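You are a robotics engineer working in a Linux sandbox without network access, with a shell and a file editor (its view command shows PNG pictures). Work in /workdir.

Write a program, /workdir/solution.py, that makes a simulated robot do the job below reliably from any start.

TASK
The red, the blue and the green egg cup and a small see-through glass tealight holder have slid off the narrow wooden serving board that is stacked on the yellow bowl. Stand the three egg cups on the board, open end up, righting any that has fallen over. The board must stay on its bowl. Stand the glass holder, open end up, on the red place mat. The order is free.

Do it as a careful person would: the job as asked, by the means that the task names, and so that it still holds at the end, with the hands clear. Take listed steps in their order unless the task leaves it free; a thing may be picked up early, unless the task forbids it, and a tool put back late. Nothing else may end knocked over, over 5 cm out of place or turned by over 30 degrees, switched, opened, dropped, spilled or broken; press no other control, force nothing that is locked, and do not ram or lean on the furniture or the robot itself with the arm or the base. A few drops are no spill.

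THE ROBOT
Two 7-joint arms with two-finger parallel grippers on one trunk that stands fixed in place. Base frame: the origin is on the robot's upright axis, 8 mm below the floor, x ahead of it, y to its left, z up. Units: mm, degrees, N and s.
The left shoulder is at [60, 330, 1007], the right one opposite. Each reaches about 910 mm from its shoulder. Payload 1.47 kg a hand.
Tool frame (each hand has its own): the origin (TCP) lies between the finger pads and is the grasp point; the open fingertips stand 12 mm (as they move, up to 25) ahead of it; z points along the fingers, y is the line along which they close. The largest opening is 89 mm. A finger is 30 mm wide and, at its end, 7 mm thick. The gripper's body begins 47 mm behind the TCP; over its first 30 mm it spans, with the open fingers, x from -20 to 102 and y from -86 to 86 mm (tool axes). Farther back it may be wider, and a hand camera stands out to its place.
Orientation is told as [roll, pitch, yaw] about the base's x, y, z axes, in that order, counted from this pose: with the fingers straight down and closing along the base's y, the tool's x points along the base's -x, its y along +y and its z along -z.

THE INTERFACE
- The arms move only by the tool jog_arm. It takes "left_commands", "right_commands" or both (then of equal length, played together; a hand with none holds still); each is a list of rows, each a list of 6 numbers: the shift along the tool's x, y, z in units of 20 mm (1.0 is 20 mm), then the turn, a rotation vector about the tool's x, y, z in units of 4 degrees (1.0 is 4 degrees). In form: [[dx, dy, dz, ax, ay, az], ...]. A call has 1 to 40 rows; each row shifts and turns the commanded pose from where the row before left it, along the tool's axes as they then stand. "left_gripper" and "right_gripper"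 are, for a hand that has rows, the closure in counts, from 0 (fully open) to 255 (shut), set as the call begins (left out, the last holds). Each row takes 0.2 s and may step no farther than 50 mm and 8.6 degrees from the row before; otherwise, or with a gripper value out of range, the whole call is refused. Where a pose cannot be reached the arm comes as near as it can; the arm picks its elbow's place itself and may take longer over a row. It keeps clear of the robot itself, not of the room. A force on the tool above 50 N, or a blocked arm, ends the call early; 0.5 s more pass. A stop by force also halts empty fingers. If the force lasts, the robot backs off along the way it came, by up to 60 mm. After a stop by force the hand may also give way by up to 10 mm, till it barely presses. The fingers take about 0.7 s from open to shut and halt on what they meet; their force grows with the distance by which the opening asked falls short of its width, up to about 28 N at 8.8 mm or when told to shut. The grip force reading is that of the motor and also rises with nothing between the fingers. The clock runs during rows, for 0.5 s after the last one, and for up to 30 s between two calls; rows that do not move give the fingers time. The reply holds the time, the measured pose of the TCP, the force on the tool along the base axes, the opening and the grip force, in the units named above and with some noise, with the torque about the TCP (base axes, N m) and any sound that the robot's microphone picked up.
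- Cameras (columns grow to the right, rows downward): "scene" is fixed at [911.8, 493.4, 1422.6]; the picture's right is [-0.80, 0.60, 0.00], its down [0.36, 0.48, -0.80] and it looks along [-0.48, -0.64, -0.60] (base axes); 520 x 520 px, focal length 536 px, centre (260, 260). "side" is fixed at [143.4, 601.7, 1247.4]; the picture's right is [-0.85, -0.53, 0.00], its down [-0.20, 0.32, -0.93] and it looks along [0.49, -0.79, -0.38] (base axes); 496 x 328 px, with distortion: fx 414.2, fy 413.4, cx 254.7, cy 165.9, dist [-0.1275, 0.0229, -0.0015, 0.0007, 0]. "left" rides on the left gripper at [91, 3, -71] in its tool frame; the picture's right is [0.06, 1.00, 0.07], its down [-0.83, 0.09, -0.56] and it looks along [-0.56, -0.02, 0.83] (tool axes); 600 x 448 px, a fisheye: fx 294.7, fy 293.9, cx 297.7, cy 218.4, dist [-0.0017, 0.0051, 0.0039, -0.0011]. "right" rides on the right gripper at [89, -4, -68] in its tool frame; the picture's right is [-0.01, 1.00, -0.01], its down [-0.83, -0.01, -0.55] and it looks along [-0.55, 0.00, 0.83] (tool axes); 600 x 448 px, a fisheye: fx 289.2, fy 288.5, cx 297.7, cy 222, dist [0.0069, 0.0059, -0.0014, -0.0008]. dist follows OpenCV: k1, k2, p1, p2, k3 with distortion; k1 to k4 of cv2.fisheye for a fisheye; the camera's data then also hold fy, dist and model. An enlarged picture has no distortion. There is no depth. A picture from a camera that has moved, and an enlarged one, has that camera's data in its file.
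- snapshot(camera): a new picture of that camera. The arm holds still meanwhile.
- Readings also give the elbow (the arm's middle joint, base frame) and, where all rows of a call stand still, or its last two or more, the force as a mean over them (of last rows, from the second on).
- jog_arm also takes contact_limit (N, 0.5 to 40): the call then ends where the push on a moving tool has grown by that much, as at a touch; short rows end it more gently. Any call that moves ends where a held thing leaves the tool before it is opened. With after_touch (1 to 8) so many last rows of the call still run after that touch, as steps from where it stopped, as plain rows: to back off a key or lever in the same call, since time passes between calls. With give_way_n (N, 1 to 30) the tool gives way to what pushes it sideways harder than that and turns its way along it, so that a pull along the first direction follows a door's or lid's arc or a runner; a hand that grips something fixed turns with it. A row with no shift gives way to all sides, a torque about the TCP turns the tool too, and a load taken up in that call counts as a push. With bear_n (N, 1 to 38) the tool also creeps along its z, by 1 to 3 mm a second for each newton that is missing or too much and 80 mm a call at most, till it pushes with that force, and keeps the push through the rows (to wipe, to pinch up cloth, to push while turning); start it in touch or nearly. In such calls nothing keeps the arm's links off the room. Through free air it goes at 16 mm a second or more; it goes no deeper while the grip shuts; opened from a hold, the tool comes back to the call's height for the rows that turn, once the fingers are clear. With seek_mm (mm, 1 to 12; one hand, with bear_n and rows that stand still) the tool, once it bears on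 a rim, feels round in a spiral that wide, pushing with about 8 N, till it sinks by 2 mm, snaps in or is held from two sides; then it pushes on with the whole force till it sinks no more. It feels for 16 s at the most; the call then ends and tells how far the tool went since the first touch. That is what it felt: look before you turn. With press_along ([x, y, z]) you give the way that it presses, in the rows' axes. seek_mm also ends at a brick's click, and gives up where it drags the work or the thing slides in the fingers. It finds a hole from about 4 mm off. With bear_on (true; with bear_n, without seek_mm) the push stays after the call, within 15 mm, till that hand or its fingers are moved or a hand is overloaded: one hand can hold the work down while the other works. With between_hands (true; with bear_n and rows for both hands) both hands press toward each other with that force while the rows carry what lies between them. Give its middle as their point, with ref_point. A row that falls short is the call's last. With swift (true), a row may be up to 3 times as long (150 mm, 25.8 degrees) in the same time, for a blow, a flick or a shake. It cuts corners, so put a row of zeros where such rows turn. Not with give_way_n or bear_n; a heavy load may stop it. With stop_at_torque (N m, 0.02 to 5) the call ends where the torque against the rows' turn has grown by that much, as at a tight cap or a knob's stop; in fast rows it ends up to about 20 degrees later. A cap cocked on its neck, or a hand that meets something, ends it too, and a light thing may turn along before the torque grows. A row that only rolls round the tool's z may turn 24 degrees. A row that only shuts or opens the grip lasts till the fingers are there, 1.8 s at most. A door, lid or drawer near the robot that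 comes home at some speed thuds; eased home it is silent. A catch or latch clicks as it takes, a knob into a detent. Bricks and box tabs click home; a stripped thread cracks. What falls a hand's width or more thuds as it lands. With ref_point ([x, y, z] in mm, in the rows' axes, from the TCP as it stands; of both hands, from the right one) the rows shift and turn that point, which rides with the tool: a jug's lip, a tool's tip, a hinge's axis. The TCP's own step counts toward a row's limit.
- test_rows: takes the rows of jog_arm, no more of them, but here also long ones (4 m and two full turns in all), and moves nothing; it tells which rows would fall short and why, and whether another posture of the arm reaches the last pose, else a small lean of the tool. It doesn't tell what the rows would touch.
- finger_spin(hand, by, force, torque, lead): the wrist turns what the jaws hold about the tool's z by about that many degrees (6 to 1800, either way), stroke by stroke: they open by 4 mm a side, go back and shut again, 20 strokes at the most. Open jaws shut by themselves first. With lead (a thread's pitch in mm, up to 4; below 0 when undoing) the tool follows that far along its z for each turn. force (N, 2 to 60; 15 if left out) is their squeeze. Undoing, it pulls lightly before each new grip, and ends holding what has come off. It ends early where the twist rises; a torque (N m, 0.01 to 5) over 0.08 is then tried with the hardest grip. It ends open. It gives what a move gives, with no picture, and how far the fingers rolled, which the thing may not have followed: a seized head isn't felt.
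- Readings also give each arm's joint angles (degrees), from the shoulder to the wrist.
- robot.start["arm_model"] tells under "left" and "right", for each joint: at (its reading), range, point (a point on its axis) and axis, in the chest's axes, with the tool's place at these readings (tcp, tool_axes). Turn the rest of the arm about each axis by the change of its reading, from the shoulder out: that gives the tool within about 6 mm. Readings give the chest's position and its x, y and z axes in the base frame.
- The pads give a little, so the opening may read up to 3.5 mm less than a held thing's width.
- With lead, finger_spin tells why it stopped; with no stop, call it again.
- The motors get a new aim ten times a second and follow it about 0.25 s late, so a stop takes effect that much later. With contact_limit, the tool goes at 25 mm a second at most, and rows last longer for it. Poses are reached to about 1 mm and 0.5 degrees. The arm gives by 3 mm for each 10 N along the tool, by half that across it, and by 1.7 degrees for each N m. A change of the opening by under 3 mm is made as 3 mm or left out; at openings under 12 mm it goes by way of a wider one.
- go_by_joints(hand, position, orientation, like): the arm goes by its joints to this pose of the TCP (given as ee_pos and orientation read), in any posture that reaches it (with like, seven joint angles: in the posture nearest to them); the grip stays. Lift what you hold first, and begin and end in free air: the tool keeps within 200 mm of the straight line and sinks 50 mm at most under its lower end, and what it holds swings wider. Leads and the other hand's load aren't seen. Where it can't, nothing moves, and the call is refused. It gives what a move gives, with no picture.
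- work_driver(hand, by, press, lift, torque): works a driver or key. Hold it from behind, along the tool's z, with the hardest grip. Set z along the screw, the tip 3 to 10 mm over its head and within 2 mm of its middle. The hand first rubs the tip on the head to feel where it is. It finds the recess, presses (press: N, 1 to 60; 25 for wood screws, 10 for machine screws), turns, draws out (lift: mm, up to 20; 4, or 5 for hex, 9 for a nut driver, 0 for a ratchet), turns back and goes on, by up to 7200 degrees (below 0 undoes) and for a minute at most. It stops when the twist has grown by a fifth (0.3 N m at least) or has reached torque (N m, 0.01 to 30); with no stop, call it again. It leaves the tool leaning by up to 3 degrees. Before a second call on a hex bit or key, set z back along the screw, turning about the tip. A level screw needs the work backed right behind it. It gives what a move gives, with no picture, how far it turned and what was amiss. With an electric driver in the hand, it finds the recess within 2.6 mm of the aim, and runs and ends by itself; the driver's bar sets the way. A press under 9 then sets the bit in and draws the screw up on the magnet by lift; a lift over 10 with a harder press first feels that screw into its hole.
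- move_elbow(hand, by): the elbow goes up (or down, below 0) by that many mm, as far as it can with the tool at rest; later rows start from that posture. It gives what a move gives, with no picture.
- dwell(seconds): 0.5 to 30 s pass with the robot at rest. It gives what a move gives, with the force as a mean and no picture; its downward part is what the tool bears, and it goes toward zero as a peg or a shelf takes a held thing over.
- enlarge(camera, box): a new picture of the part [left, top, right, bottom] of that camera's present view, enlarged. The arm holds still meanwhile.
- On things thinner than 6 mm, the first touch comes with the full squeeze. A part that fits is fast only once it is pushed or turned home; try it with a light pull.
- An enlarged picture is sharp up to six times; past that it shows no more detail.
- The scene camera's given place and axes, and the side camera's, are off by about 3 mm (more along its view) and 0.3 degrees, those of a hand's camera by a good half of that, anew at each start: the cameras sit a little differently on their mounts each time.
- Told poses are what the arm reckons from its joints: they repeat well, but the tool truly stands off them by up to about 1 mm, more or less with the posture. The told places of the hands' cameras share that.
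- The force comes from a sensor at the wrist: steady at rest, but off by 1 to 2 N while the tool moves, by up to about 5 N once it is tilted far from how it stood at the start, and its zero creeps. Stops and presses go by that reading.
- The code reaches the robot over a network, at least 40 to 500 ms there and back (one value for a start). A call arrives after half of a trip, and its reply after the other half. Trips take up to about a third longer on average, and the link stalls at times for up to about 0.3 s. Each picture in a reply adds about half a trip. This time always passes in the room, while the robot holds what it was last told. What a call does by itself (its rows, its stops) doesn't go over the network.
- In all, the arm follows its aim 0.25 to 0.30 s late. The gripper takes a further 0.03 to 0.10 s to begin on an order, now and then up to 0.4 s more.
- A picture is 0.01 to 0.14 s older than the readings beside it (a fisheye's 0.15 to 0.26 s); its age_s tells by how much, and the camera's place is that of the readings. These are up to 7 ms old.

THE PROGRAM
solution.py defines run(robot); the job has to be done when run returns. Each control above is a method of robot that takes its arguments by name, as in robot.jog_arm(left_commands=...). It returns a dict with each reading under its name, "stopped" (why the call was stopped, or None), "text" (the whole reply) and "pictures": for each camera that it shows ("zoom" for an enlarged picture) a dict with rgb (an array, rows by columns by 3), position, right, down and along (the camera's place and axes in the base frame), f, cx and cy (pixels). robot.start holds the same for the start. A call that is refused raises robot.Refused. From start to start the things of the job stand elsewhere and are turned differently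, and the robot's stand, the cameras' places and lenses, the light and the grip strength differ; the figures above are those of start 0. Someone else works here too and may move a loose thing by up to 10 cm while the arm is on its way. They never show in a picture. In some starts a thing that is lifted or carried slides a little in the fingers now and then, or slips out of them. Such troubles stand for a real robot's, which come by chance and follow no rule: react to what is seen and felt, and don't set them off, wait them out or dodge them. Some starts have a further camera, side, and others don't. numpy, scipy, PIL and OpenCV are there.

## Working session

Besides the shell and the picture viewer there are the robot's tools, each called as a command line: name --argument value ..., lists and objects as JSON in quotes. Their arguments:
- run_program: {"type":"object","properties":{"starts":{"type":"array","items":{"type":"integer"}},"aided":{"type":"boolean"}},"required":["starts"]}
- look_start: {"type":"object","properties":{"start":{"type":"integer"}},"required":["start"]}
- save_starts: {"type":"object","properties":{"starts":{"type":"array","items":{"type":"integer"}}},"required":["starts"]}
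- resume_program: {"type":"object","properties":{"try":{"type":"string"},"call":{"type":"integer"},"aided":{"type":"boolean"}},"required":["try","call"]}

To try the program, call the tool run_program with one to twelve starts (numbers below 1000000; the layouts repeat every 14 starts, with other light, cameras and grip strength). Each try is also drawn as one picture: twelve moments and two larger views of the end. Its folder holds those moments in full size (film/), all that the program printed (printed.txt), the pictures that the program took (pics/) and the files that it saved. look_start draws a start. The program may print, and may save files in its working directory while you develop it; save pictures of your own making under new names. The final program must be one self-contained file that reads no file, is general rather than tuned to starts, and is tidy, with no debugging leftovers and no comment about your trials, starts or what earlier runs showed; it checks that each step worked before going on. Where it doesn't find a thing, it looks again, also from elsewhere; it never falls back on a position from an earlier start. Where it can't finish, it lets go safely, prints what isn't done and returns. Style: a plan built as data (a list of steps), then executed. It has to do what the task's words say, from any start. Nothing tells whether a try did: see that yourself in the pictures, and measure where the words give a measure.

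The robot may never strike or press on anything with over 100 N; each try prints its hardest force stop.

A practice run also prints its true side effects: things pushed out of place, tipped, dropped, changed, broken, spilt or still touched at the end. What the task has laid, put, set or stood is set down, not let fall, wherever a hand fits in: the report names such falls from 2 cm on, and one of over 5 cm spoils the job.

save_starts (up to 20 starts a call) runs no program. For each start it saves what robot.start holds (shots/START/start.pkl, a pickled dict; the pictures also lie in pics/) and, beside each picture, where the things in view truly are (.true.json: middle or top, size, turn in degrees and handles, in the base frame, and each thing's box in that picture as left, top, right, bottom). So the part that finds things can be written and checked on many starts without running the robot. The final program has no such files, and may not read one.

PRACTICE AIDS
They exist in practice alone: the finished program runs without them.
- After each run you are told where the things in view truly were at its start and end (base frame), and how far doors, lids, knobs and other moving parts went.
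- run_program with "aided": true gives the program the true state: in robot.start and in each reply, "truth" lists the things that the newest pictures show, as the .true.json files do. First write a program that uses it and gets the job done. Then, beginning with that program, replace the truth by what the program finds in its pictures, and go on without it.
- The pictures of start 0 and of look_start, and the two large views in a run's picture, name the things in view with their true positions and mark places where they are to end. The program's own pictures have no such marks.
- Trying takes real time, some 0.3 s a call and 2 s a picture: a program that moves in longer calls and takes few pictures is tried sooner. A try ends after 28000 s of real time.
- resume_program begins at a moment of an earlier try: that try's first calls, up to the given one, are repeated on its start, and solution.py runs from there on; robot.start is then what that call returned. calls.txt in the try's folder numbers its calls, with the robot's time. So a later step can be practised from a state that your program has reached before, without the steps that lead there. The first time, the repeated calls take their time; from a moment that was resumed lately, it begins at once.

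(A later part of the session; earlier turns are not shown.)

View /workdir/view/a.png

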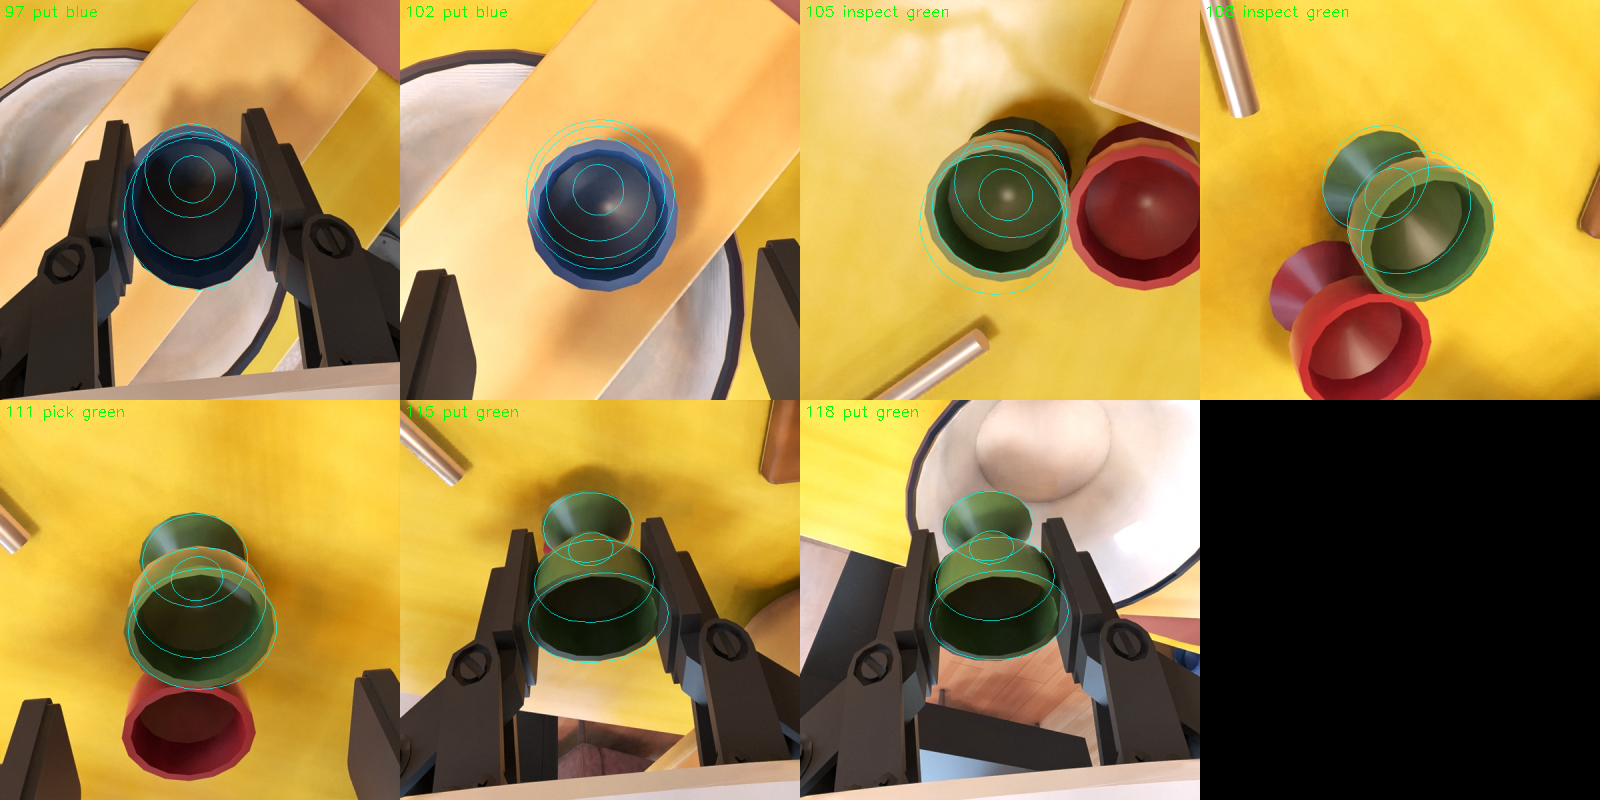

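```bash
cd /workdir && cat dev/debug.py; cat src/70_job.py
```

```text
import pickle as _pk, time as _tm, traceback as _tb
np.set_printoptions(precision=1, suppress=True, linewidth=200, floatmode='fixed')
_LOG=[]; _T={}; _REC=[]
def _log(*a): _LOG.append(' '.join(str(x) for x in a))
class _Spy:
    def __init__(s, r): s.r=r; s.start=r.start; s.Refused=r.Refused; s.n=0; s.t=0
    def __getattr__(s, k):
        def f(**kw):
            out=getattr(s.r,k)(**kw); s.n+=1; s.t=out.get('time',s.t)
            if 'truth' in out and out.get('pictures'): _T['now']=out['truth']
            if k=='test_rows' and 'fall short' in out['text']: _log('   short:',out['text'][:160].replace('\n',' '))
            if k=='jog_arm':
                h='left' if 'left_commands' in kw else 'right'
                if h+'_gripper' in kw and not np.any(kw[h+'_commands']) and _T['job'].grip and _T['step'][0]=='pick': _log('    gripped',out[h+'_gripper_width'],out[h+'_contact_force'],out[h+'_joint angles'])
                if out['stopped']: _log('   #%d stop:'%s.n,str(out['stopped'])[:90],out[h+'_ee_pos'],out[h+'_contact_force'],out[h+'_gripper_width'])
                if 'short' in out['text'] or 'reach' in out['text']: _log('   #%d'%s.n,[l for l in out['text'].split('\n') if 'short' in l or 'reach' in l],out[h+'_joint angles'])
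                for line in out['text'].split('\n'):
                    if 'sound' in line.lower() or 'heard' in line.lower(): _log('   #%d'%s.n,line[:150])
            return out
        return f
def _true(th):
    c=[t for t in _T.get('now',[]) if t['name']==('tealight holder' if th.name==GLASS else 'egg cup')]
    if not c: return ''
    t=min(c,key=lambda t:norm(th.centre-t['centre'])); return 'err %s tilt %s'%(th.centre-t['centre'],t.get('tilt'))
def _desc(g):
    R=g.pose.R; return 'p%s h%.0f t%.0f r%.0f w%.0f+%.0f held%s %s'%(g.pose.p,lean_and_heading(R)[1]/DEG,math.atan2(R[2,0],-R[2,2])/DEG,math.asin(R[2,1])/DEG,g.width,g.opening-g.width,g.held.centre,g.held.axis)
_vinit=View.__init__
def _vi(self,picture,mount,opening):
    _vinit(self,picture,mount,opening); p=dict(picture); p['rgb']=cv2.imencode('.jpg',p['rgb'],[1,97,cv2.IMWRITE_JPEG_SAMPLING_FACTOR,cv2.IMWRITE_JPEG_SAMPLING_FACTOR_444])[1]; j=_T.get('job')
    self.id=len(_REC)
    _REC.append(dict(kind='view',pic=p,mount=tuple(mount),opening=opening,truth=_T.get('now'),step=_T.get('step'),call=_T['spy'].n,
       held=j and j.grip and (j.grip.held.name,j.grip.held.centre,j.grip.held.axis),
       things=j and j.scene and {k:(t.centre,t.axis) for k,t in j.scene.things.items()},
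       scene=j and j.scene and (j.scene.table,(j.scene.board.top,j.scene.board.heading,j.scene.board.length,j.scene.board.width),j.scene.bowl.centre)))
View.__init__=_vi
def _wrap(name):
    f=getattr(Job,name)
    def g(self,*a,**k):
        _T['job']=self; t0=_tm.process_time()
        top=name not in ('choose','locate','release','take_stock','look_at_load','check_board')
        if top: _T['step']=(name,)+a; _log('#%d t%.0f'%(_T['spy'].n,_T['spy'].t),name,*a)
        try: r=f(self,*a,**k)
        except Exception as e:
            if not isinstance(e,Setback): _log(_tb.format_exc())
            if top: _log('  SETBACK',e,*((self.arm.pose.p,self.arm.opening,self.arm.reading[self.arm.hand+'_joint angles']) if self.arm else ()))
            raise
        if name=='choose' and isinstance(r[0],Grip): _log('   ',_desc(r[0]),'gap%.1f'%a[0].hand_gap(r[0].pose,r[0].opening,a[0].name),'top%.0f'%(max(p.p[2] for p in r[1])-self.scene.table),'cpu%.0f'%(_tm.process_time()-t0))
        if name=='locate': _log('    at',r.centre,'tilt%.0f'%(r.tilt/DEG),_true(r))
        if name=='look_at_load' and r.name!=GLASS: _log('    load',r.centre,r.axis,'tilt%.0f'%(r.carried_to(self.arm.pose).tilt/DEG),_true(r.carried_to(self.arm.pose)))
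        if name=='release': _log('    release dz %.1f'%(self.arm.pose.p[2]-a[0].pose.p[2]))
        if name=='pick' and self.grip: _log('    opening',self.arm.opening)
        if name=='feel_table': _log('    table %.1f'%self.felt_table,[t['foot_top_z'][0] for t in _T.get('now',[]) if t['name']=='egg cup'][:1])
        if name=='take_stock': _log('    table %.1f board'%self.scene.table,self.scene.board.top,'%.1f'%(self.scene.board.heading/DEG),*['| %s %s %.0f'%(n,t.centre.round().astype(int),t.tilt/DEG) for n,t in self.scene.things.items()],'cpu%.0f'%(_tm.process_time()-t0))
        return r
    setattr(Job,name,g)
for _n in ('survey','search','feel_table','inspect','pick','put','recover','choose','locate','release','take_stock','look_at_load','check_board'):
    if hasattr(Job,_n): _wrap(_n)
_run=run
def run(robot):
    _T['spy']=_Spy(robot)
    try: _run(_T['spy'])
    except Exception: print(_tb.format_exc()[-700:]); _log(_tb.format_exc())
    _log('end #%d t%.0f cpu%.0f'%(_T['spy'].n,_T['spy'].t,_tm.process_time()))
    open('log.txt','w').write('\n'.join(_LOG)+'\n'); _pk.dump(_REC,open('rec.pkl','wb'))
# ---------------------------------------------------------------- the job

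Step = namedtuple("Step", "action things", defaults=[()])

# Where the left camera stands and looks in a survey; the right one mirrors it. The arm rests at the last.
LOOKOUTS = np.array([((480, 170, 1190), (520, 150, 750)), ((740, 140, 1180), (680, 120, 750)),
                     ((760, 440, 1180), (660, 330, 750)), ((480, 540, 1180), (520, 400, 750))], float)
SQUEEZE = 14.0
MAX_ROUNDS = 40
MAX_ATTEMPTS = 10
MAX_CHOICES = 25
UNREADABLE = (ValueError, IndexError, ZeroDivisionError, cv2.error)  # from fits to pictures that show nothing usable


def way_from(pose, offsets):
    return [pose.shifted(offset) for offset in offsets]


class Job:
    """The robot, what it knows of the table, and the actions that plans are made of."""

    def __init__(self, robot):
        self.arms = [Arm(robot, hand) for hand in HANDS]
        self.arm = None           # the arm that is away from its rest
        self.way_out = []         # waypoints that lead its hand out of a tight place
        self.grip = None          # how it holds its load
        self.scene = None
        self.felt_table = None
        self.views = []           # from the last survey
        self.close_ups = []       # of the thing that was inspected last
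        self.in_doubt = True      # whether things may lie otherwise than the scene says
        self.handled = False      # whether anything was touched since the last survey
        self.attempts = Counter()

    def plan(self):
        """The steps from here to the end of the job, as far as the scene is known."""
        if self.in_doubt:
            return [Step(self.survey)] if self.attempts["scene"] < 5 else []
        if self.felt_table is None and self.attempts["table"] < 3:
            return [Step(self.feel_table)]
        names = [name for name in self.left_to_do() if self.attempts[name] < MAX_ATTEMPTS]
        found = sorted((name for name in names if name in self.scene.things), key=self.turn_of)
        if found:
            return [Step(action, (name,)) for name in found for action in (self.inspect, self.pick, self.put)]
        if self.handled:
            return [Step(self.survey)]
        return [Step(self.search, (name,)) for name in names[:1]]

    def recovery(self):
        """The steps that free the hand after a setback; each is tried whether or not the last one worked."""
        self.in_doubt = True
        return [Step(self.put_aside), Step(self.let_go), Step(self.back_out)]

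    def left_to_do(self):
        return [name for name in (GLASS, *CUPS) if self.scene is None or not self.scene.in_place(name)]

    def turn_of(self, name):
        """The glass comes first, then cups that lean on others, then those that are easiest to take."""
        if name == GLASS:
            return -math.inf
        cup = self.scene.things[name]
        planner = Planner(self.scene, self.arms_by_reach(cup.centre)[0], name)
        return next(planner.grasps(cup), (math.inf,))[0] - 50 * (22 * DEG < cup.tilt < 70 * DEG)

    # ---- moving about

    def rest(self):
        """Bring the working arm back to its rest, high over its side of the table."""
        arm = self.arm
        if self.grip is not None:
            raise Setback(f"the {arm.hand} hand is not free")
        if arm is not None:
            end = arm.aim(*LOOKOUTS[-1] * (1, arm.side, 1))
            above = arm.pose.shifted(UP * max(end.p[2] - arm.pose.p[2], 0))
            arm.move(Planner(self.scene, arm).route(arm.pose, end, arm.opening) or [above, end])
            self.arm = None

    def arms_by_reach(self, place):
        return sorted(self.arms, key=lambda arm: norm(arm.shoulder - place))

    def call_on(self, place, second_choice=False):
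        """Make the arm that is nearer to this place the working one."""
        arm = self.arms_by_reach(place)[second_choice]
        if arm is not self.arm:
            self.rest()
        self.arm = arm
        return arm

    def choose(self, planner, options, poses_of, opening, held=None):
        """The first option whose poses the arm can get to and go through, and the route there."""
        for _, option in itertools.islice(options, MAX_CHOICES):
            poses = poses_of(option)
            route = planner.route(self.arm.pose, poses[0], opening(option), held)
            if route and self.arm.can_follow(route + poses[1:]):
                return option, route
        raise Setback(f"the {self.arm.hand} arm finds no clear way")

    def back_out(self):
        if self.way_out:
            self.arm.move(self.way_out, 8.0)
            self.way_out = []

    # ---- looking

    def survey(self):
        """Look over the whole table with both hands' cameras, from somewhat other places each time."""
        self.attempts.update(["survey", "scene"])
        self.rest()
        self.views = []
        lookouts = LOOKOUTS + 25 * level(137.5 * DEG * self.attempts["survey"]) * (self.attempts["survey"] > 1)
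        for arm in reversed(self.arms):
            arm.unwind()
            for lookout in lookouts * (1, arm.side, 1):
                arm.move([arm.aim(*lookout)], opening=FULL_OPENING)
                self.views.append(arm.snapshot())
        self.take_stock(self.views)

    def take_stock(self, views):
        scene = read_scene(views, self.felt_table)
        if scene is None:
            raise Setback("the board on its bowl or the mat is not to be seen")
        self.scene, self.in_doubt, self.handled = scene, False, False
        self.attempts["scene"] = 0

    def visit(self, thing, earlier):
        """Bring the camera to where it sees the thing from a new side."""
        planner = Planner(self.scene, self.arm, thing.name)
        _, route = self.choose(planner, planner.viewpoints(thing, earlier), lambda pose: [pose], lambda _: FULL_OPENING)
        self.arm.move(route, opening=FULL_OPENING)

    def search(self, name):
        """Look under the board's ends and round the bowl for a thing that the survey did not show."""
        self.attempts[name] += 3
        board, views = self.scene.board, []
        for offset in ((-120, 0), (120, 0), (0, 105), (0, -105)):
            hideout = Vessel(name, board.frame.to_base(np.append(offset, 0)), UP, CUP_OUTLINE)
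            hideout = hideout.resting_on(self.scene.table)
            self.call_on(hideout.centre)
            for count in (0, 1):
                self.visit(hideout, views[len(views) - count:])
                views.append(self.arm.snapshot())
        self.take_stock(self.views + views)

    def feel_table(self):
        """Touch the bare table with the fingertips to learn its exact height."""
        self.attempts["table"] += 1
        arm = self.call_on(self.arms[0].shoulder, self.attempts["table"] == 3)
        planner = Planner(self.scene, arm)
        poses = [Pose(spot + fingertip(0) * UP, tilted(arm.bearing(spot), 0.0)) for spot in planner.free_spots]
        pose, route = self.choose(planner, enumerate(poses), lambda pose: way_from(pose, (40 * UP, -10 * UP)),
                                  lambda _: FULL_OPENING)
        arm.move(route, opening=0.0)
        arm.move([pose.shifted(16 * UP)], contact_limit=4.0)
        self.way_out = route[-1:]
        arm.sink_to_touch(pose.p[2], pose.p[2] - 12)
        error = arm.pose.p[2] - pose.p[2]
        self.back_out()
        if abs(error) > 9:
            raise Setback("the touch does not agree with the pictures")
        self.scene = self.scene.raised(error)
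        self.felt_table = self.scene.table

    def inspect(self, name):
        """Look at the thing closely from two sides, to see exactly where and how it lies."""
        self.attempts[name] += 1
        scene, thing = self.scene, self.scene.things[name]
        goal = work_grid(scene.table).reshape(-1, 3)[scene.mat.argmax()] if name == GLASS else thing.centre
        self.call_on((thing.centre + goal) / 2, self.attempts[name] in (6, 9))
        self.close_ups = []
        for _ in range(2):
            self.visit(thing, self.close_ups)
            self.close_ups.append(self.arm.zoom(thing.centre))
        self.locate(thing, self.close_ups, any_way_up=True)

    def locate(self, thing, views, any_way_up=False):
        found = refit(self.scene, thing, views, any_way_up)
        if found is None:
            raise Setback(f"the {thing.name} one is not where it was expected")
        self.scene.things[thing.name] = found
        return found

    # ---- handling

    def holds_load(self):
        return self.grip is not None and self.arm.opening > self.grip.width - SQUEEZE + 4

    def check_load(self):
        if not self.holds_load():
            raise Setback(f"the {self.grip.held.name} one is not in the fingers")

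    def pick(self, name):
        """Grip the thing and lift it clear."""
        if self.scene.in_place(name):
            return
        arm, thing = self.arm, self.scene.things[name]
        planner = Planner(self.scene, arm, name)
        grip, route = self.choose(
            planner, planner.grasps(thing),
            lambda g: way_from(g.pose, [*g.empty_way[::-1], 0, *g.laden_way]), lambda g: g.opening)
        arm.move(route, opening=grip.opening)
        last_look = arm.zoom(thing.centre)
        shift = self.locate(thing, self.close_ups + [last_look] * 2).centre - thing.centre
        if norm(shift) > 8:
            raise Setback(f"the {name} one has moved")
        grip = grip._replace(pose=grip.pose.shifted(shift * (1, 1, 0)))
        self.handled, self.way_out = True, way_from(grip.pose, grip.empty_way)
        arm.move(self.way_out[::-1] + [grip.pose], 4.0, contact_limit=4.0)
        self.grip = grip
        arm.set_opening(grip.width - SQUEEZE)
        self.check_load()
        if arm.opening > grip.width + 6:
            raise Setback(f"the {name} one sits askew in the fingers")
        self.way_out = []
        arm.move(way_from(grip.pose, grip.laden_way), 6.0)
        self.check_load()

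    def look_at_load(self):
        """How the load sits in the fingers now. The glass is only felt: its goal leaves room for a slide."""
        self.check_load()
        arm, held = self.arm, self.grip.held
        if held.name != GLASS:
            held = refit_load(self.scene, arm.zoom(arm.pose.to_base(held.centre)), held)
            self.grip = self.grip._replace(held=held)
        return held

    def carry(self, to_goal):
        """Bring the load over a place where it can be set down, aiming anew when it slides on the way."""
        arm, width, held = self.arm, self.grip.width, self.look_at_load()
        planner = Planner(self.scene, arm, held.name)
        for _ in range(4):
            landing, route = self.choose(
                planner, planner.set_downs(held, width, arm.pose, to_goal),
                lambda g: way_from(g.pose, [*g.laden_way, 0, *g.empty_way]), lambda _: width, held)
            arm.move(route, 22.0)
            held = self.look_at_load()
            if norm(held.centre - landing.held.centre) < 4 and angle_between(held.axis, landing.held.axis) < 9 * DEG:
                break
        return landing

    def put(self, name, to_goal=True):
        """Set the load down: at its goal, or on the table if it has to be gripped anew."""
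        if self.grip is None:
            return
        arm, landing = self.arm, self.carry(to_goal)
        arm.sink_to_touch(landing.pose.p[2], landing.pose.p[2] - 28)
        self.check_load()
        thing = self.grip.held.carried_to(arm.pose)
        self.release(landing)
        self.scene.things[name] = thing = settled(thing, self.scene.floor_under(thing))
        self.back_out()
        self.locate(thing, [arm.zoom(thing.centre)])

    def release(self, grip):
        self.way_out = way_from(self.arm.pose, grip.empty_way)
        self.arm.set_opening(max(grip.opening, self.arm.opening + 10))
        self.grip = None

    def put_aside(self):
        if self.holds_load() and not self.way_out:
            self.put(self.grip.held.name, to_goal=False)

    def let_go(self):
        """Open the fingers; a load that is still in the air is first lowered until it touches."""
        if self.holds_load() and not self.way_out:
            lowest = self.grip.held.carried_to(self.arm.pose).rings()[..., 2].min()
            height = self.arm.pose.p[2] - lowest + self.scene.table
            self.arm.sink_to_touch(height, height - 40)
        if self.grip is not None:
            self.release(self.grip)


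def execute(steps):
    """Carry out the steps in order; False if one of them met with a setback."""
    try:
        for step in steps:
            step.action(*step.things)
    except (Setback, *UNREADABLE) as setback:
        print(f"Setback: {setback}.")
        return False
    return True


def run(robot):
    job = Job(robot)
    for _ in range(MAX_ROUNDS):
        steps = job.plan()
        if not steps:
            break
        if not execute(steps):
            for step in job.recovery():
                execute([step])
    execute([Step(job.rest)])
    for name in job.left_to_do():
        print("Not done:", "the glass holder does not stand on the mat." if name == GLASS
              else f"the {name} egg cup does not stand on the board.")
```

```bash
cd /workdir && cat src/50_arm.py src/60_plan.py
```

```text
# ---------------------------------------------------------------- the arms

STILL = [0.0] * 6
ROW_TURN = 8.4 * DEG


class Setback(Exception):
    """A step did not work out; the robot has to look again and plan anew."""


class Arm:
    """One arm with its gripper and camera."""

    def __init__(self, robot, hand):
        self.robot, self.hand, self.reading = robot, hand, robot.start
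        self.shoulder = np.add(robot.start["chest position"], robot.start["arm_model"][hand]["point"][0])
        self.side = 1 if hand == "left" else -1
        lens = camera_pose(robot.start["pictures"][hand])
        self.camera = Pose(self.pose.to_tool(lens.p), self.pose.R.T @ lens.R)
        self.first_view = View(robot.start["pictures"][hand], self.camera, self.opening)

    @property
    def pose(self):
        turn = Rotation.from_euler("xyz", self.reading[self.hand + "_orientation"], degrees=True)
        return Pose(np.array(self.reading[self.hand + "_ee_pos"], float),
                    turn.as_matrix() @ np.diag([-1.0, 1.0, -1.0]))

    @property
    def opening(self):
        return self.reading[self.hand + "_gripper_width"]

    def bearing(self, point):
        return heading_of(point - self.shoulder)

    def posture(self, pose):
        """Where the wrist is at this pose, and how far the tool is spun from the middle of its range."""
        lean, heading = lean_and_heading(pose.R)
        flange = pose.p - TOOL_LENGTH * pose.R[:, 2]
        bearing = self.bearing(flange)
        return flange - WRIST_OFFSET * rotation(lean) @ level(bearing), wrap(heading - bearing)

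    def strain(self, pose):
        """A cost that is zero at easy poses and infinite at those out of reach."""
        wrist, spin = self.posture(pose)
        stretch, spread = norm(wrist - self.shoulder), norm((wrist - self.shoulder)[:2])
        if stretch > WRIST_REACH or spread < 170 or abs(spin) > MAX_SPIN:
            return math.inf
        return (max(0.0, stretch - WRIST_REACH + 40) / 40 + max(0.0, 250 - spread) / 60
                + (spin / MAX_SPIN) ** 4)

    def between(self, start, end, step, turn):
        """Poses along a straight move, turning the way that stays inside the wrist's range."""
        leans, headings = zip(lean_and_heading(start.R), lean_and_heading(end.R))
        spin = self.posture(end)[1] - self.posture(start)[1]
        sweep = spin + wrap(headings[1] - headings[0] - spin)
        if abs(wrap(sweep)) < 20 * DEG:
            sweep = wrap(sweep)
        count = math.ceil(max(norm(end.p - start.p) / step, (abs(sweep) + norm(leans[1] - leans[0])) / turn, 1))
        return [Pose(start.p + t * (end.p - start.p),
                     tool_axes(leans[0] + t * (leans[1] - leans[0]), headings[0] + t * sweep))
                for t in np.arange(1, count + 1) / count]

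    def trace(self, waypoints, step, turn):
        return [pose for a, b in zip(waypoints, waypoints[1:]) for pose in self.between(a, b, step, turn)]

    def rows(self, waypoints, step, turn=ROW_TURN):
        poses = [self.pose] + self.trace([self.pose] + list(waypoints), step, turn)
        return [[*(a.to_tool(b.p) / 20).tolist(),
                 *(Rotation.from_matrix(a.R.T @ b.R).as_rotvec(degrees=True) / 4).tolist()]
                for a, b in zip(poses, poses[1:])]

    def ask(self, control, **arguments):
        try:
            return getattr(self.robot, control)(**arguments)
        except self.robot.Refused as refusal:
            raise Setback(f"the robot refused {control}: {refusal}") from refusal

    def can_follow(self, waypoints):
        for coarse in (1, 1.5, 2.5):
            rows = self.rows(waypoints, 70 * coarse, 20 * DEG * coarse)
            if len(rows) <= 40:
                break
        try:
            return "fall short" not in self.ask("test_rows", **{self.hand + "_commands": rows})["text"]
        except Setback:
            return False

    def jog(self, rows, opening=None, **options):
        """Play rows; returns why they were stopped, or None."""
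        if opening is not None:
            options[self.hand + "_gripper"] = int(np.clip(255 * (1 - opening / FULL_OPENING), 0, 255))
        for first in range(0, len(rows), 40):
            self.reading = self.ask("jog_arm", **{self.hand + "_commands": rows[first:first + 40]}, **options)
            if self.reading["stopped"]:
                return self.reading["stopped"]
        return None

    def move(self, waypoints, step=40.0, **options):
        stopped = self.jog(self.rows(waypoints, step) + [STILL] * 2, **options)
        if stopped:
            raise Setback(f"the {self.hand} arm {stopped.split(';')[0]}")
        if norm(self.pose.p - waypoints[-1].p) > 6:
            raise Setback(f"the {self.hand} arm fell short")

    def set_opening(self, opening):
        self.jog([STILL] * 4, opening)

    def sink_to_touch(self, expected, lowest):
        """Go straight down until something is felt, most slowly near the TCP's expected height."""
        for height, step in ((expected + 7, 2.0), (expected - 9, 0.5), (lowest, 1.0)):
            drop = self.pose.p[2] - height
            if drop > 0 and self.jog(self.rows([self.pose.shifted(-drop * UP)], step), contact_limit=3.0):
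                return
        raise Setback(f"the {self.hand} hand felt nothing under it")

    def unwind(self):
        """Turn the wrist's last joint away from the end of its range."""
        angle = self.reading[self.hand + "_joint angles"][6]
        if abs(angle) > 110:
            self.jog([STILL[:5] + [math.copysign(2.0, angle * self.side)]] * 8)

    def aim(self, eye, target, roll=0.0):
        """The tool pose that puts the camera at eye, looking at target."""
        along = unit(target - eye)
        axes = tool_axes(np.zeros(3), self.bearing(eye) + roll)
        axes = rotation(swing(axes @ self.camera.R[:, 2], -UP)) @ axes
        axes = rotation(swing(-UP, along)) @ axes
        return Pose(eye - axes @ self.camera.p, axes)

    def snapshot(self):
        return View(self.ask("snapshot", camera=self.hand)["pictures"][self.hand], self.camera, self.opening)

    def zoom(self, centre, radius=62.0):
        """An enlarged view of what lies round this place."""
        lens, place = self.first_view, self.pose.to_tool(centre)
        half = min(lens.focal[0] * math.atan2(radius, norm(place - self.camera.p)), 170)
        middle = np.clip(lens.project(lens.tool.to_base(place)), half, np.array(lens.shape[::-1]) - half - 1)
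        box = [int(v) for v in (*(middle - half), *(middle + half))]
        return View(self.ask("enlarge", camera=self.hand, box=box)["pictures"]["zoom"], self.camera, self.opening)


# ---------------------------------------------------------------- choosing grips and paths

# A grasp or a set-down: the tool's pose, the opening that clears the thing, the offsets that lead the
# empty and the laden hand away from that pose, the thing in the tool frame, and its width in the grip.
Grip = namedtuple("Grip", "pose opening empty_way laden_way held width")

STAND_OFF = 64.0
HOVER = 30.0
LEAST_GAP = 2.0
FLOOR_GAP = 3.0
TILTS = np.array([0, 10, -10, 20, -20, 30, -28, -35, 40, 52, 60, 65, 69]) * DEG
GRIP_SPOTS = np.array(list(itertools.product(np.arange(-24, 25, 2.0), np.arange(-6, 41, 2.0))))
BOARD_SLOTS = {-55: 0.0, 0: 0.6, 55: 1.2, -28: 5.0, 28: 5.0, -68: 6.0, 68: 6.0}
DETOURS = {0: 6.0, 86.5: 11.0, -86.5: 11.0, 180: 18.0}


def tilted(heading, tilt, roll=0.0):
    """Tool axes with the camera toward heading and the fingers tilted toward it."""
    return rotation(roll * level(heading)) @ tool_axes(-tilt * level(heading + 90 * DEG), heading)


def hand_depth(axes, opening):
    """How far the hand reaches below its TCP."""
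    return -min((points @ axes[2]).min() for points in hand_points(round(opening)))


def crowding(gap):
    return 8 * math.exp((LEAST_GAP - gap) / 4) if gap >= LEAST_GAP else math.inf


def cheapest(options, evaluate):
    """Yield (cost, result) in rising order, evaluating no more of the (base cost, option) pairs than needed."""
    ready = []
    for base, option in sorted((o for o in options if o[0] < math.inf), key=lambda o: o[0]) + [(math.inf, None)]:
        ready.sort(key=lambda entry: -entry[0])
        while ready and ready[-1][0] <= base + 0.2 + 0.04 * len(ready):
            yield ready.pop()
        if option is not None:
            extra, result = evaluate(*option)
            if extra < math.inf:
                ready.append((base + extra, result))


def holds(thing, axes, floor):
    """Good ways to have the thing between the pads with the tool so turned: (cost, held, width)."""
    axis = thing.axis @ axes
    endwise = abs(axis[1]) > 0.7
    aligned = unit(axis * ((0, 1, 0) if endwise else (1, 0, 1)))
    tip = fingertip(2 * thing.radius)

    def depth_in_pad(offsets):
        x, z = np.moveaxis(GRIP_SPOTS[:, None] + offsets, 2, 0)
        return np.minimum(PAD_HALF_WIDTH - abs(x), np.minimum(tip - z, z - tip + PAD_LENGTH))

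    if endwise:
        purchase = np.minimum(depth_in_pad(circle(thing.radius - 3)[:, :2]).max(1), depth_in_pad(0.0)[:, 0] + 12)
        seat, widths = depth_in_pad(0.0)[:, 0] + 6, np.full(len(GRIP_SPOTS), 2 * thing.half_height)
    else:
        heights = np.linspace(-thing.half_height, thing.half_height, 22)
        radii = np.interp(heights, thing.outline[:, 1], thing.outline[:, 0])
        depths = depth_in_pad(heights[:, None] * aligned[::2])
        widest = np.where(depths > -3, radii, 0).max(1)
        band = radii > widest[:, None] - 0.9
        purchase, seat = np.where(band, depths, -1).max(1), (band * depths).sum(1) / band.sum(1)
        on_foot = widest < thing.radius - 1
        purchase[on_foot] = np.where(widest[on_foot] == radii[0], np.minimum(depths[on_foot, 0], 7), -1)
        seat, widths = np.where(on_foot, purchase, seat), 2 * widest
    rise = -GRIP_SPOTS @ axes[2, ::2]
    spare = thing.centre[2] + rise - hand_depth(axes, 2 * thing.radius) - floor
    back = GRIP_SPOTS[:, 1] + ((thing.rings() - thing.centre) @ axes[:, 2]).min()
    cost = (0.25 * np.maximum(0, 10 - purchase) + 0.2 * np.maximum(0, 14 - seat) + 0.03 * norm(GRIP_SPOTS - (0, 14))
            + 0.3 * np.maximum(0, 7 - spare) + (angle_between(axis, aligned) / (9 * DEG)) ** 2)
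    cost[(purchase < 3) | (spare < FLOOR_GAP) | (back < max(-38, tip - 30 - thing.radius))] = math.inf
    shallow = cost - 0.36 * GRIP_SPOTS[:, 1]
    return [(cost[i], replace(thing, centre=np.insert(GRIP_SPOTS[i], 1, 0), axis=aligned), widths[i])
            for i in {cost.argmin(), shallow.argmin(), (shallow + 0.6 * rise).argmin()} if cost[i] < math.inf]


def resting_tilts(held):
    """The tool tilts at which the held thing can be set down, each with the thing's own tilt in degrees."""
    if abs(held.axis[1]) > 0.7:
        return [(0.0, 86.5), (20 * DEG, 86.5)]
    upright = math.atan2(held.axis[0], -held.axis[2])
    options = [(wrap(upright + lean * DEG), lean) for lean in DETOURS]
    return [(tilt, lean) for tilt, lean in options if -42 * DEG < tilt < 73 * DEG]


class Planner:
    """Chooses what one arm does in a scene, by how much room each choice leaves."""

    def __init__(self, scene, arm, name=None):
        self.scene, self.arm, self.name = scene, arm, name

    def hand_gap(self, pose, opening, ignore=None):
        wrist = self.arm.posture(pose)[0]
        arm = wrist + np.array([[0], [90]]) * unit(self.arm.shoulder + 150 * UP - wrist)
        gaps = self.scene.distance(np.vstack([arm, pose.to_base(np.vstack(hand_points(round(opening))))]), ignore)
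        return min(gaps[:2].min() - 70, gaps[2:].min())

    def load_gap(self, pose, held):
        return self.scene.distance(held.carried_to(pose).rings().reshape(-1, 3), held.name).min()

    def route(self, start, end, opening, held=None):
        """Waypoints of a low path to end that keeps its distance, or None. A load is kept lower still."""
        def gap(pose):
            low = pose.p[2] - hand_depth(pose.R, opening) - self.scene.table
            if held is None:
                return min(self.hand_gap(pose, opening), 2 * low)
            low = min(low, held.carried_to(pose).rings()[..., 2].min() - self.scene.table)
            return min(self.hand_gap(pose, opening, held.name), self.load_gap(pose, held), 2 * low)

        def gap_along(path):
            return min(gap(pose) for pose in self.arm.trace(path, 14, 6 * DEG))

        def shaft(pose):
            """A place at or beside the pose from which the hand can rise."""
            options = [(gap_along([pose, pose.shifted(140 * UP)]) + 2, pose)]
            if options[0][0] < min(gap(pose), 14):
                sides = [pose.shifted(side) for side in circle(40.0, count=8)]
                options += [(gap_along([pose, side, side.shifted(140 * UP)]), side) for side in sides
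                            if self.arm.strain(side) < math.inf]
            return max(options, key=lambda option: option[0])[1]

        first, last, paths = shaft(start), shaft(end), [(0.0, ([start, end],))]
        for height in (80, 110, 140, 165, 190, 220, 260, 310, 370):
            up, down = (pose.shifted(UP * max(self.scene.table + height - pose.p[2], 0)) for pose in (first, last))
            paths.append((height / (60 if held else 300), ([start, first, up, down, last, end],)))
            for turning_place in (up.p, down.p) if held else ():
                turn = [Pose(turning_place, up.R), Pose(turning_place, down.R)]
                if all(self.arm.strain(pose) < math.inf for pose in turn):
                    paths.append((height / 60 + 0.7, ([start, first, up, *turn, down, last, end],)))
        wanted = min(gap(start) - 3, gap(end) - 3, 26)

        def evaluate(path):
            least = gap_along(path)
            cost = crowding(least / 2 + 1) if least < wanted else 0.0
            return cost, [b for a, b in zip(path, path[1:]) if norm(a.p - b.p) + abs(a.R - b.R).sum() > 0] or [end]

        return next(cheapest(paths, evaluate), (None, None))[1]

    def room_for(self, pose, held, width, aside=None):
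        """The cost of opening the fingers at this pose and of coming and going, and the Grip that does it.
        The load goes straight up or down, unless a direction is given in which it may be drawn aside."""
        cost, opening = min((crowding(self.hand_gap(pose, opening, self.name)) + extra, opening)
                            for opening, extra in ((min(width + 19, FULL_OPENING), 0.0), (width + 11, 1.0)))
        if cost == math.inf:
            return cost, None

        def best_way(ways, gap_at):
            def evaluate(way):
                stops = self.arm.trace([pose] + [pose.shifted(offset) for offset in way], 12, 1)
                return crowding(min(gap_at(stop) for stop in stops)), way
            return next(cheapest([(0.3 * i, (way,)) for i, way in enumerate(ways)], evaluate), (math.inf, None))

        back, closing = -pose.R[:, 2], pose.R[:, 1]
        ways = [[STAND_OFF * unit(d - closing * (d @ closing))] for d in (back, UP, back * (1, 1, 0.3))]
        empty_cost, empty = best_way(ways, lambda stop: self.hand_gap(stop, opening, self.name))
        if empty is None:
            return math.inf, None
        allowance = max(0.0, 9 - self.load_gap(pose, held))
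        lifts = [[HOVER * UP]]
        if aside is not None:
            lifts += [[6 * UP + 12 * aside, 10 * UP + 45 * aside, HOVER * UP + 55 * aside], *ways]
        laden_cost, laden = best_way(lifts, lambda stop: min(self.hand_gap(stop, width, self.name),
                                                             self.load_gap(stop, held) + allowance))
        return max(cost, empty_cost) + laden_cost / 2, Grip(pose, opening, empty, laden, held, width)

    @cached_property
    def free_spots(self):
        """Roomy places on the bare table, in easy reach, for setting a thing down to grip it anew."""
        scene = self.scene
        grid = work_grid(scene.table + 25, 15.0)
        room = np.minimum(scene.distance(grid, self.name), scene.distance(grid + 55 * UP, self.name))
        inside = read_map(scene.top, grid)
        score = (np.minimum(room, 160) / 25 + np.minimum(inside, 130) / 20
                 - abs(norm((grid - self.arm.shoulder)[..., :2]) - 520) / 50 - norm(grid - scene.board.top) / 200)
        return [p - 25 * UP for p, _ in peaks((score + 20) * (room > 60) * (inside > 60), grid, 2, 80)]

    @cached_property
    def goals(self):
        """Where the thing is to stand, each place with a cost. Cups stand over the bowl, where the board can't tip."""
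        scene, board = self.scene, self.scene.board
        if self.name == GLASS:
            grid = work_grid(scene.table + MAT_THICKNESS)
            score = np.minimum(scene.mat, 150) - 0.5 * np.maximum(norm((grid - self.arm.shoulder)[..., :2]), 600)
            middle = grid[scene.mat > 0.9 * scene.mat.max()].mean(0)
            score = (score + 500 - 0.1 * norm(grid - middle)) * (scene.mat > 70)
            return [(place, 1.0 * i) for i, (place, _) in enumerate(peaks(score, grid, 3, 60))]
        along = level(board.heading) * np.sign(level(board.heading) @ (0, self.arm.side, 0))
        middle = board.top + along * ((scene.bowl.centre - board.top) @ along)
        return [(middle + along * offset, cost) for offset, cost in BOARD_SLOTS.items()]

    def set_downs(self, held, width, near=None, to_goal=True):
        """Ways to set the held thing down, best first: at its goal if it can stand there, else on the table."""
        options = []
        for tilt, lean in resting_tilts(held):
            places = [(spot, DETOURS[lean] + 0.5 * i) for i, spot in enumerate(self.free_spots)]
            places += self.goals if to_goal and lean == 0 else []
            height = -held.carried_to(Pose(np.zeros(3), tilted(0.0, tilt))).rings(32)[..., 2].min()
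            shortfall = max(0.0, hand_depth(tilted(0.0, tilt), width) + 2 - height)
            if shortfall > 12:
                continue
            for heading in self.scene.board.heading + np.arange(0, 360, 15) * DEG:
                axes = tilted(heading, tilt)
                for place, cost in places:
                    pose = Pose(place - (axes @ held.centre) * (1, 1, 0) + (height + 1.05 * shortfall) * UP, axes)
                    cost += self.arm.strain(pose) + 1.5 * (axes @ held.axis @ level(self.arm.bearing(place))) ** 2
                    cost += 0.5 * (tilt / (45 * DEG)) ** 2 + 1.5 * shortfall
                    if near is not None and cost < math.inf:
                        cost += 0.15 * abs(self.arm.posture(pose)[1] - self.arm.posture(near)[1])
                    options.append((cost, (pose,)))

        def evaluate(pose):
            others = [t for t in self.scene.things.values() if t.name != self.name]
            rings = held.carried_to(pose).rings().reshape(-1, 3)
            if any(other.distance(rings).min() < 5 for other in others):
                return math.inf, None
            return self.room_for(pose, held, width)

        return cheapest(options, evaluate)

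    def grasps(self, thing):
        """Ways to take the thing up, best first, counting in what can then be done with it."""
        floor = self.scene.floor_under(thing) or thing.rings()[..., 2].min()
        if abs(thing.axis[2]) > 0.99:
            turns = [(heading, 0.0) for heading in np.arange(0, 360, 10) * DEG]
        else:
            sides = (0, 90, 180, 270) if abs(thing.axis[2]) < 0.2 else (0, 180)
            turns = [(heading_of(thing.axis) + (side + skew) * DEG, roll * DEG)
                     for side in sides for skew in (0, -14, 14) for roll in (0, -12, 12, -24, 24)]
        options = []
        for (heading, roll), tilt in itertools.product(turns, TILTS):
            axes = tilted(heading, tilt, roll)
            if self.arm.strain(Pose(thing.centre - 20 * axes[:, 2], axes)) == math.inf:
                continue
            for cost, held, width in holds(thing, axes, floor):
                pose = Pose(thing.centre - axes @ held.centre, axes)
                later = min((DETOURS[lean] if lean else 0.0 for _, lean in resting_tilts(held)), default=math.inf)
                cost += self.arm.strain(pose) + 0.7 * (tilt / (45 * DEG)) ** 2 + (roll / (24 * DEG)) ** 2
                options.append((cost + later, (pose, held, width, later)))
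        around = circle(1.0, count=16)
        room = self.scene.distance(thing.centre + 30 * around + thing.half_height * UP, self.name)
        outlooks = {}

        def evaluate(pose, held, width, later):
            cost, grip = self.room_for(pose, held, width, around[room.argmax()])
            if cost == math.inf:
                return cost, None
            key = (*(held.centre / 6).round(), *(held.axis * 12).round())
            if key not in outlooks:
                outlooks[key] = next(self.set_downs(held, width), (math.inf, None))[0]
            return cost + outlooks[key] - later, grip

        return cheapest(options, evaluate)

    def viewpoints(self, thing, earlier):
        """Poses that show the thing from another side than the earlier views did, best first."""
        here, options = self.arm.pose, []
        for rise, heading in itertools.product(np.array([25, 40, 55, 70]) * DEG, np.arange(0, 360, 30) * DEG):
            toward = level(heading) * math.cos(rise) + UP * math.sin(rise)
            apart = min((angle_between(toward, view.position - thing.centre) for view in earlier), default=math.pi)
            cost = 6 * max(0.0, 55 * DEG - apart) + 2 * abs(rise - (70 if thing.name == GLASS else 50) * DEG)
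            for roll in np.arange(-135, 180, 45) * DEG:
                pose = self.arm.aim(thing.centre + 290 * toward, thing.centre, roll)
                effort = (norm(pose.p - here.p) / 400 + norm(pose.R - here.R).sum() / 4
                          + 0.8 * angle_between(pose.R[:, 2], -UP) ** 2)
                if pose.R[2, 2] < -0.35:
                    options.append((cost + effort + self.arm.strain(pose), (pose,)))

        def evaluate(pose):
            hidden = self.scene.hidden(thing.rings(8), pose.to_base(self.arm.camera.p), thing.name).mean()
            low = pose.p[2] - hand_depth(pose.R, FULL_OPENING) - self.scene.table
            return 8 * hidden + crowding(min(self.hand_gap(pose, FULL_OPENING), low - 40) - 30), pose

        return cheapest(options, evaluate)
```

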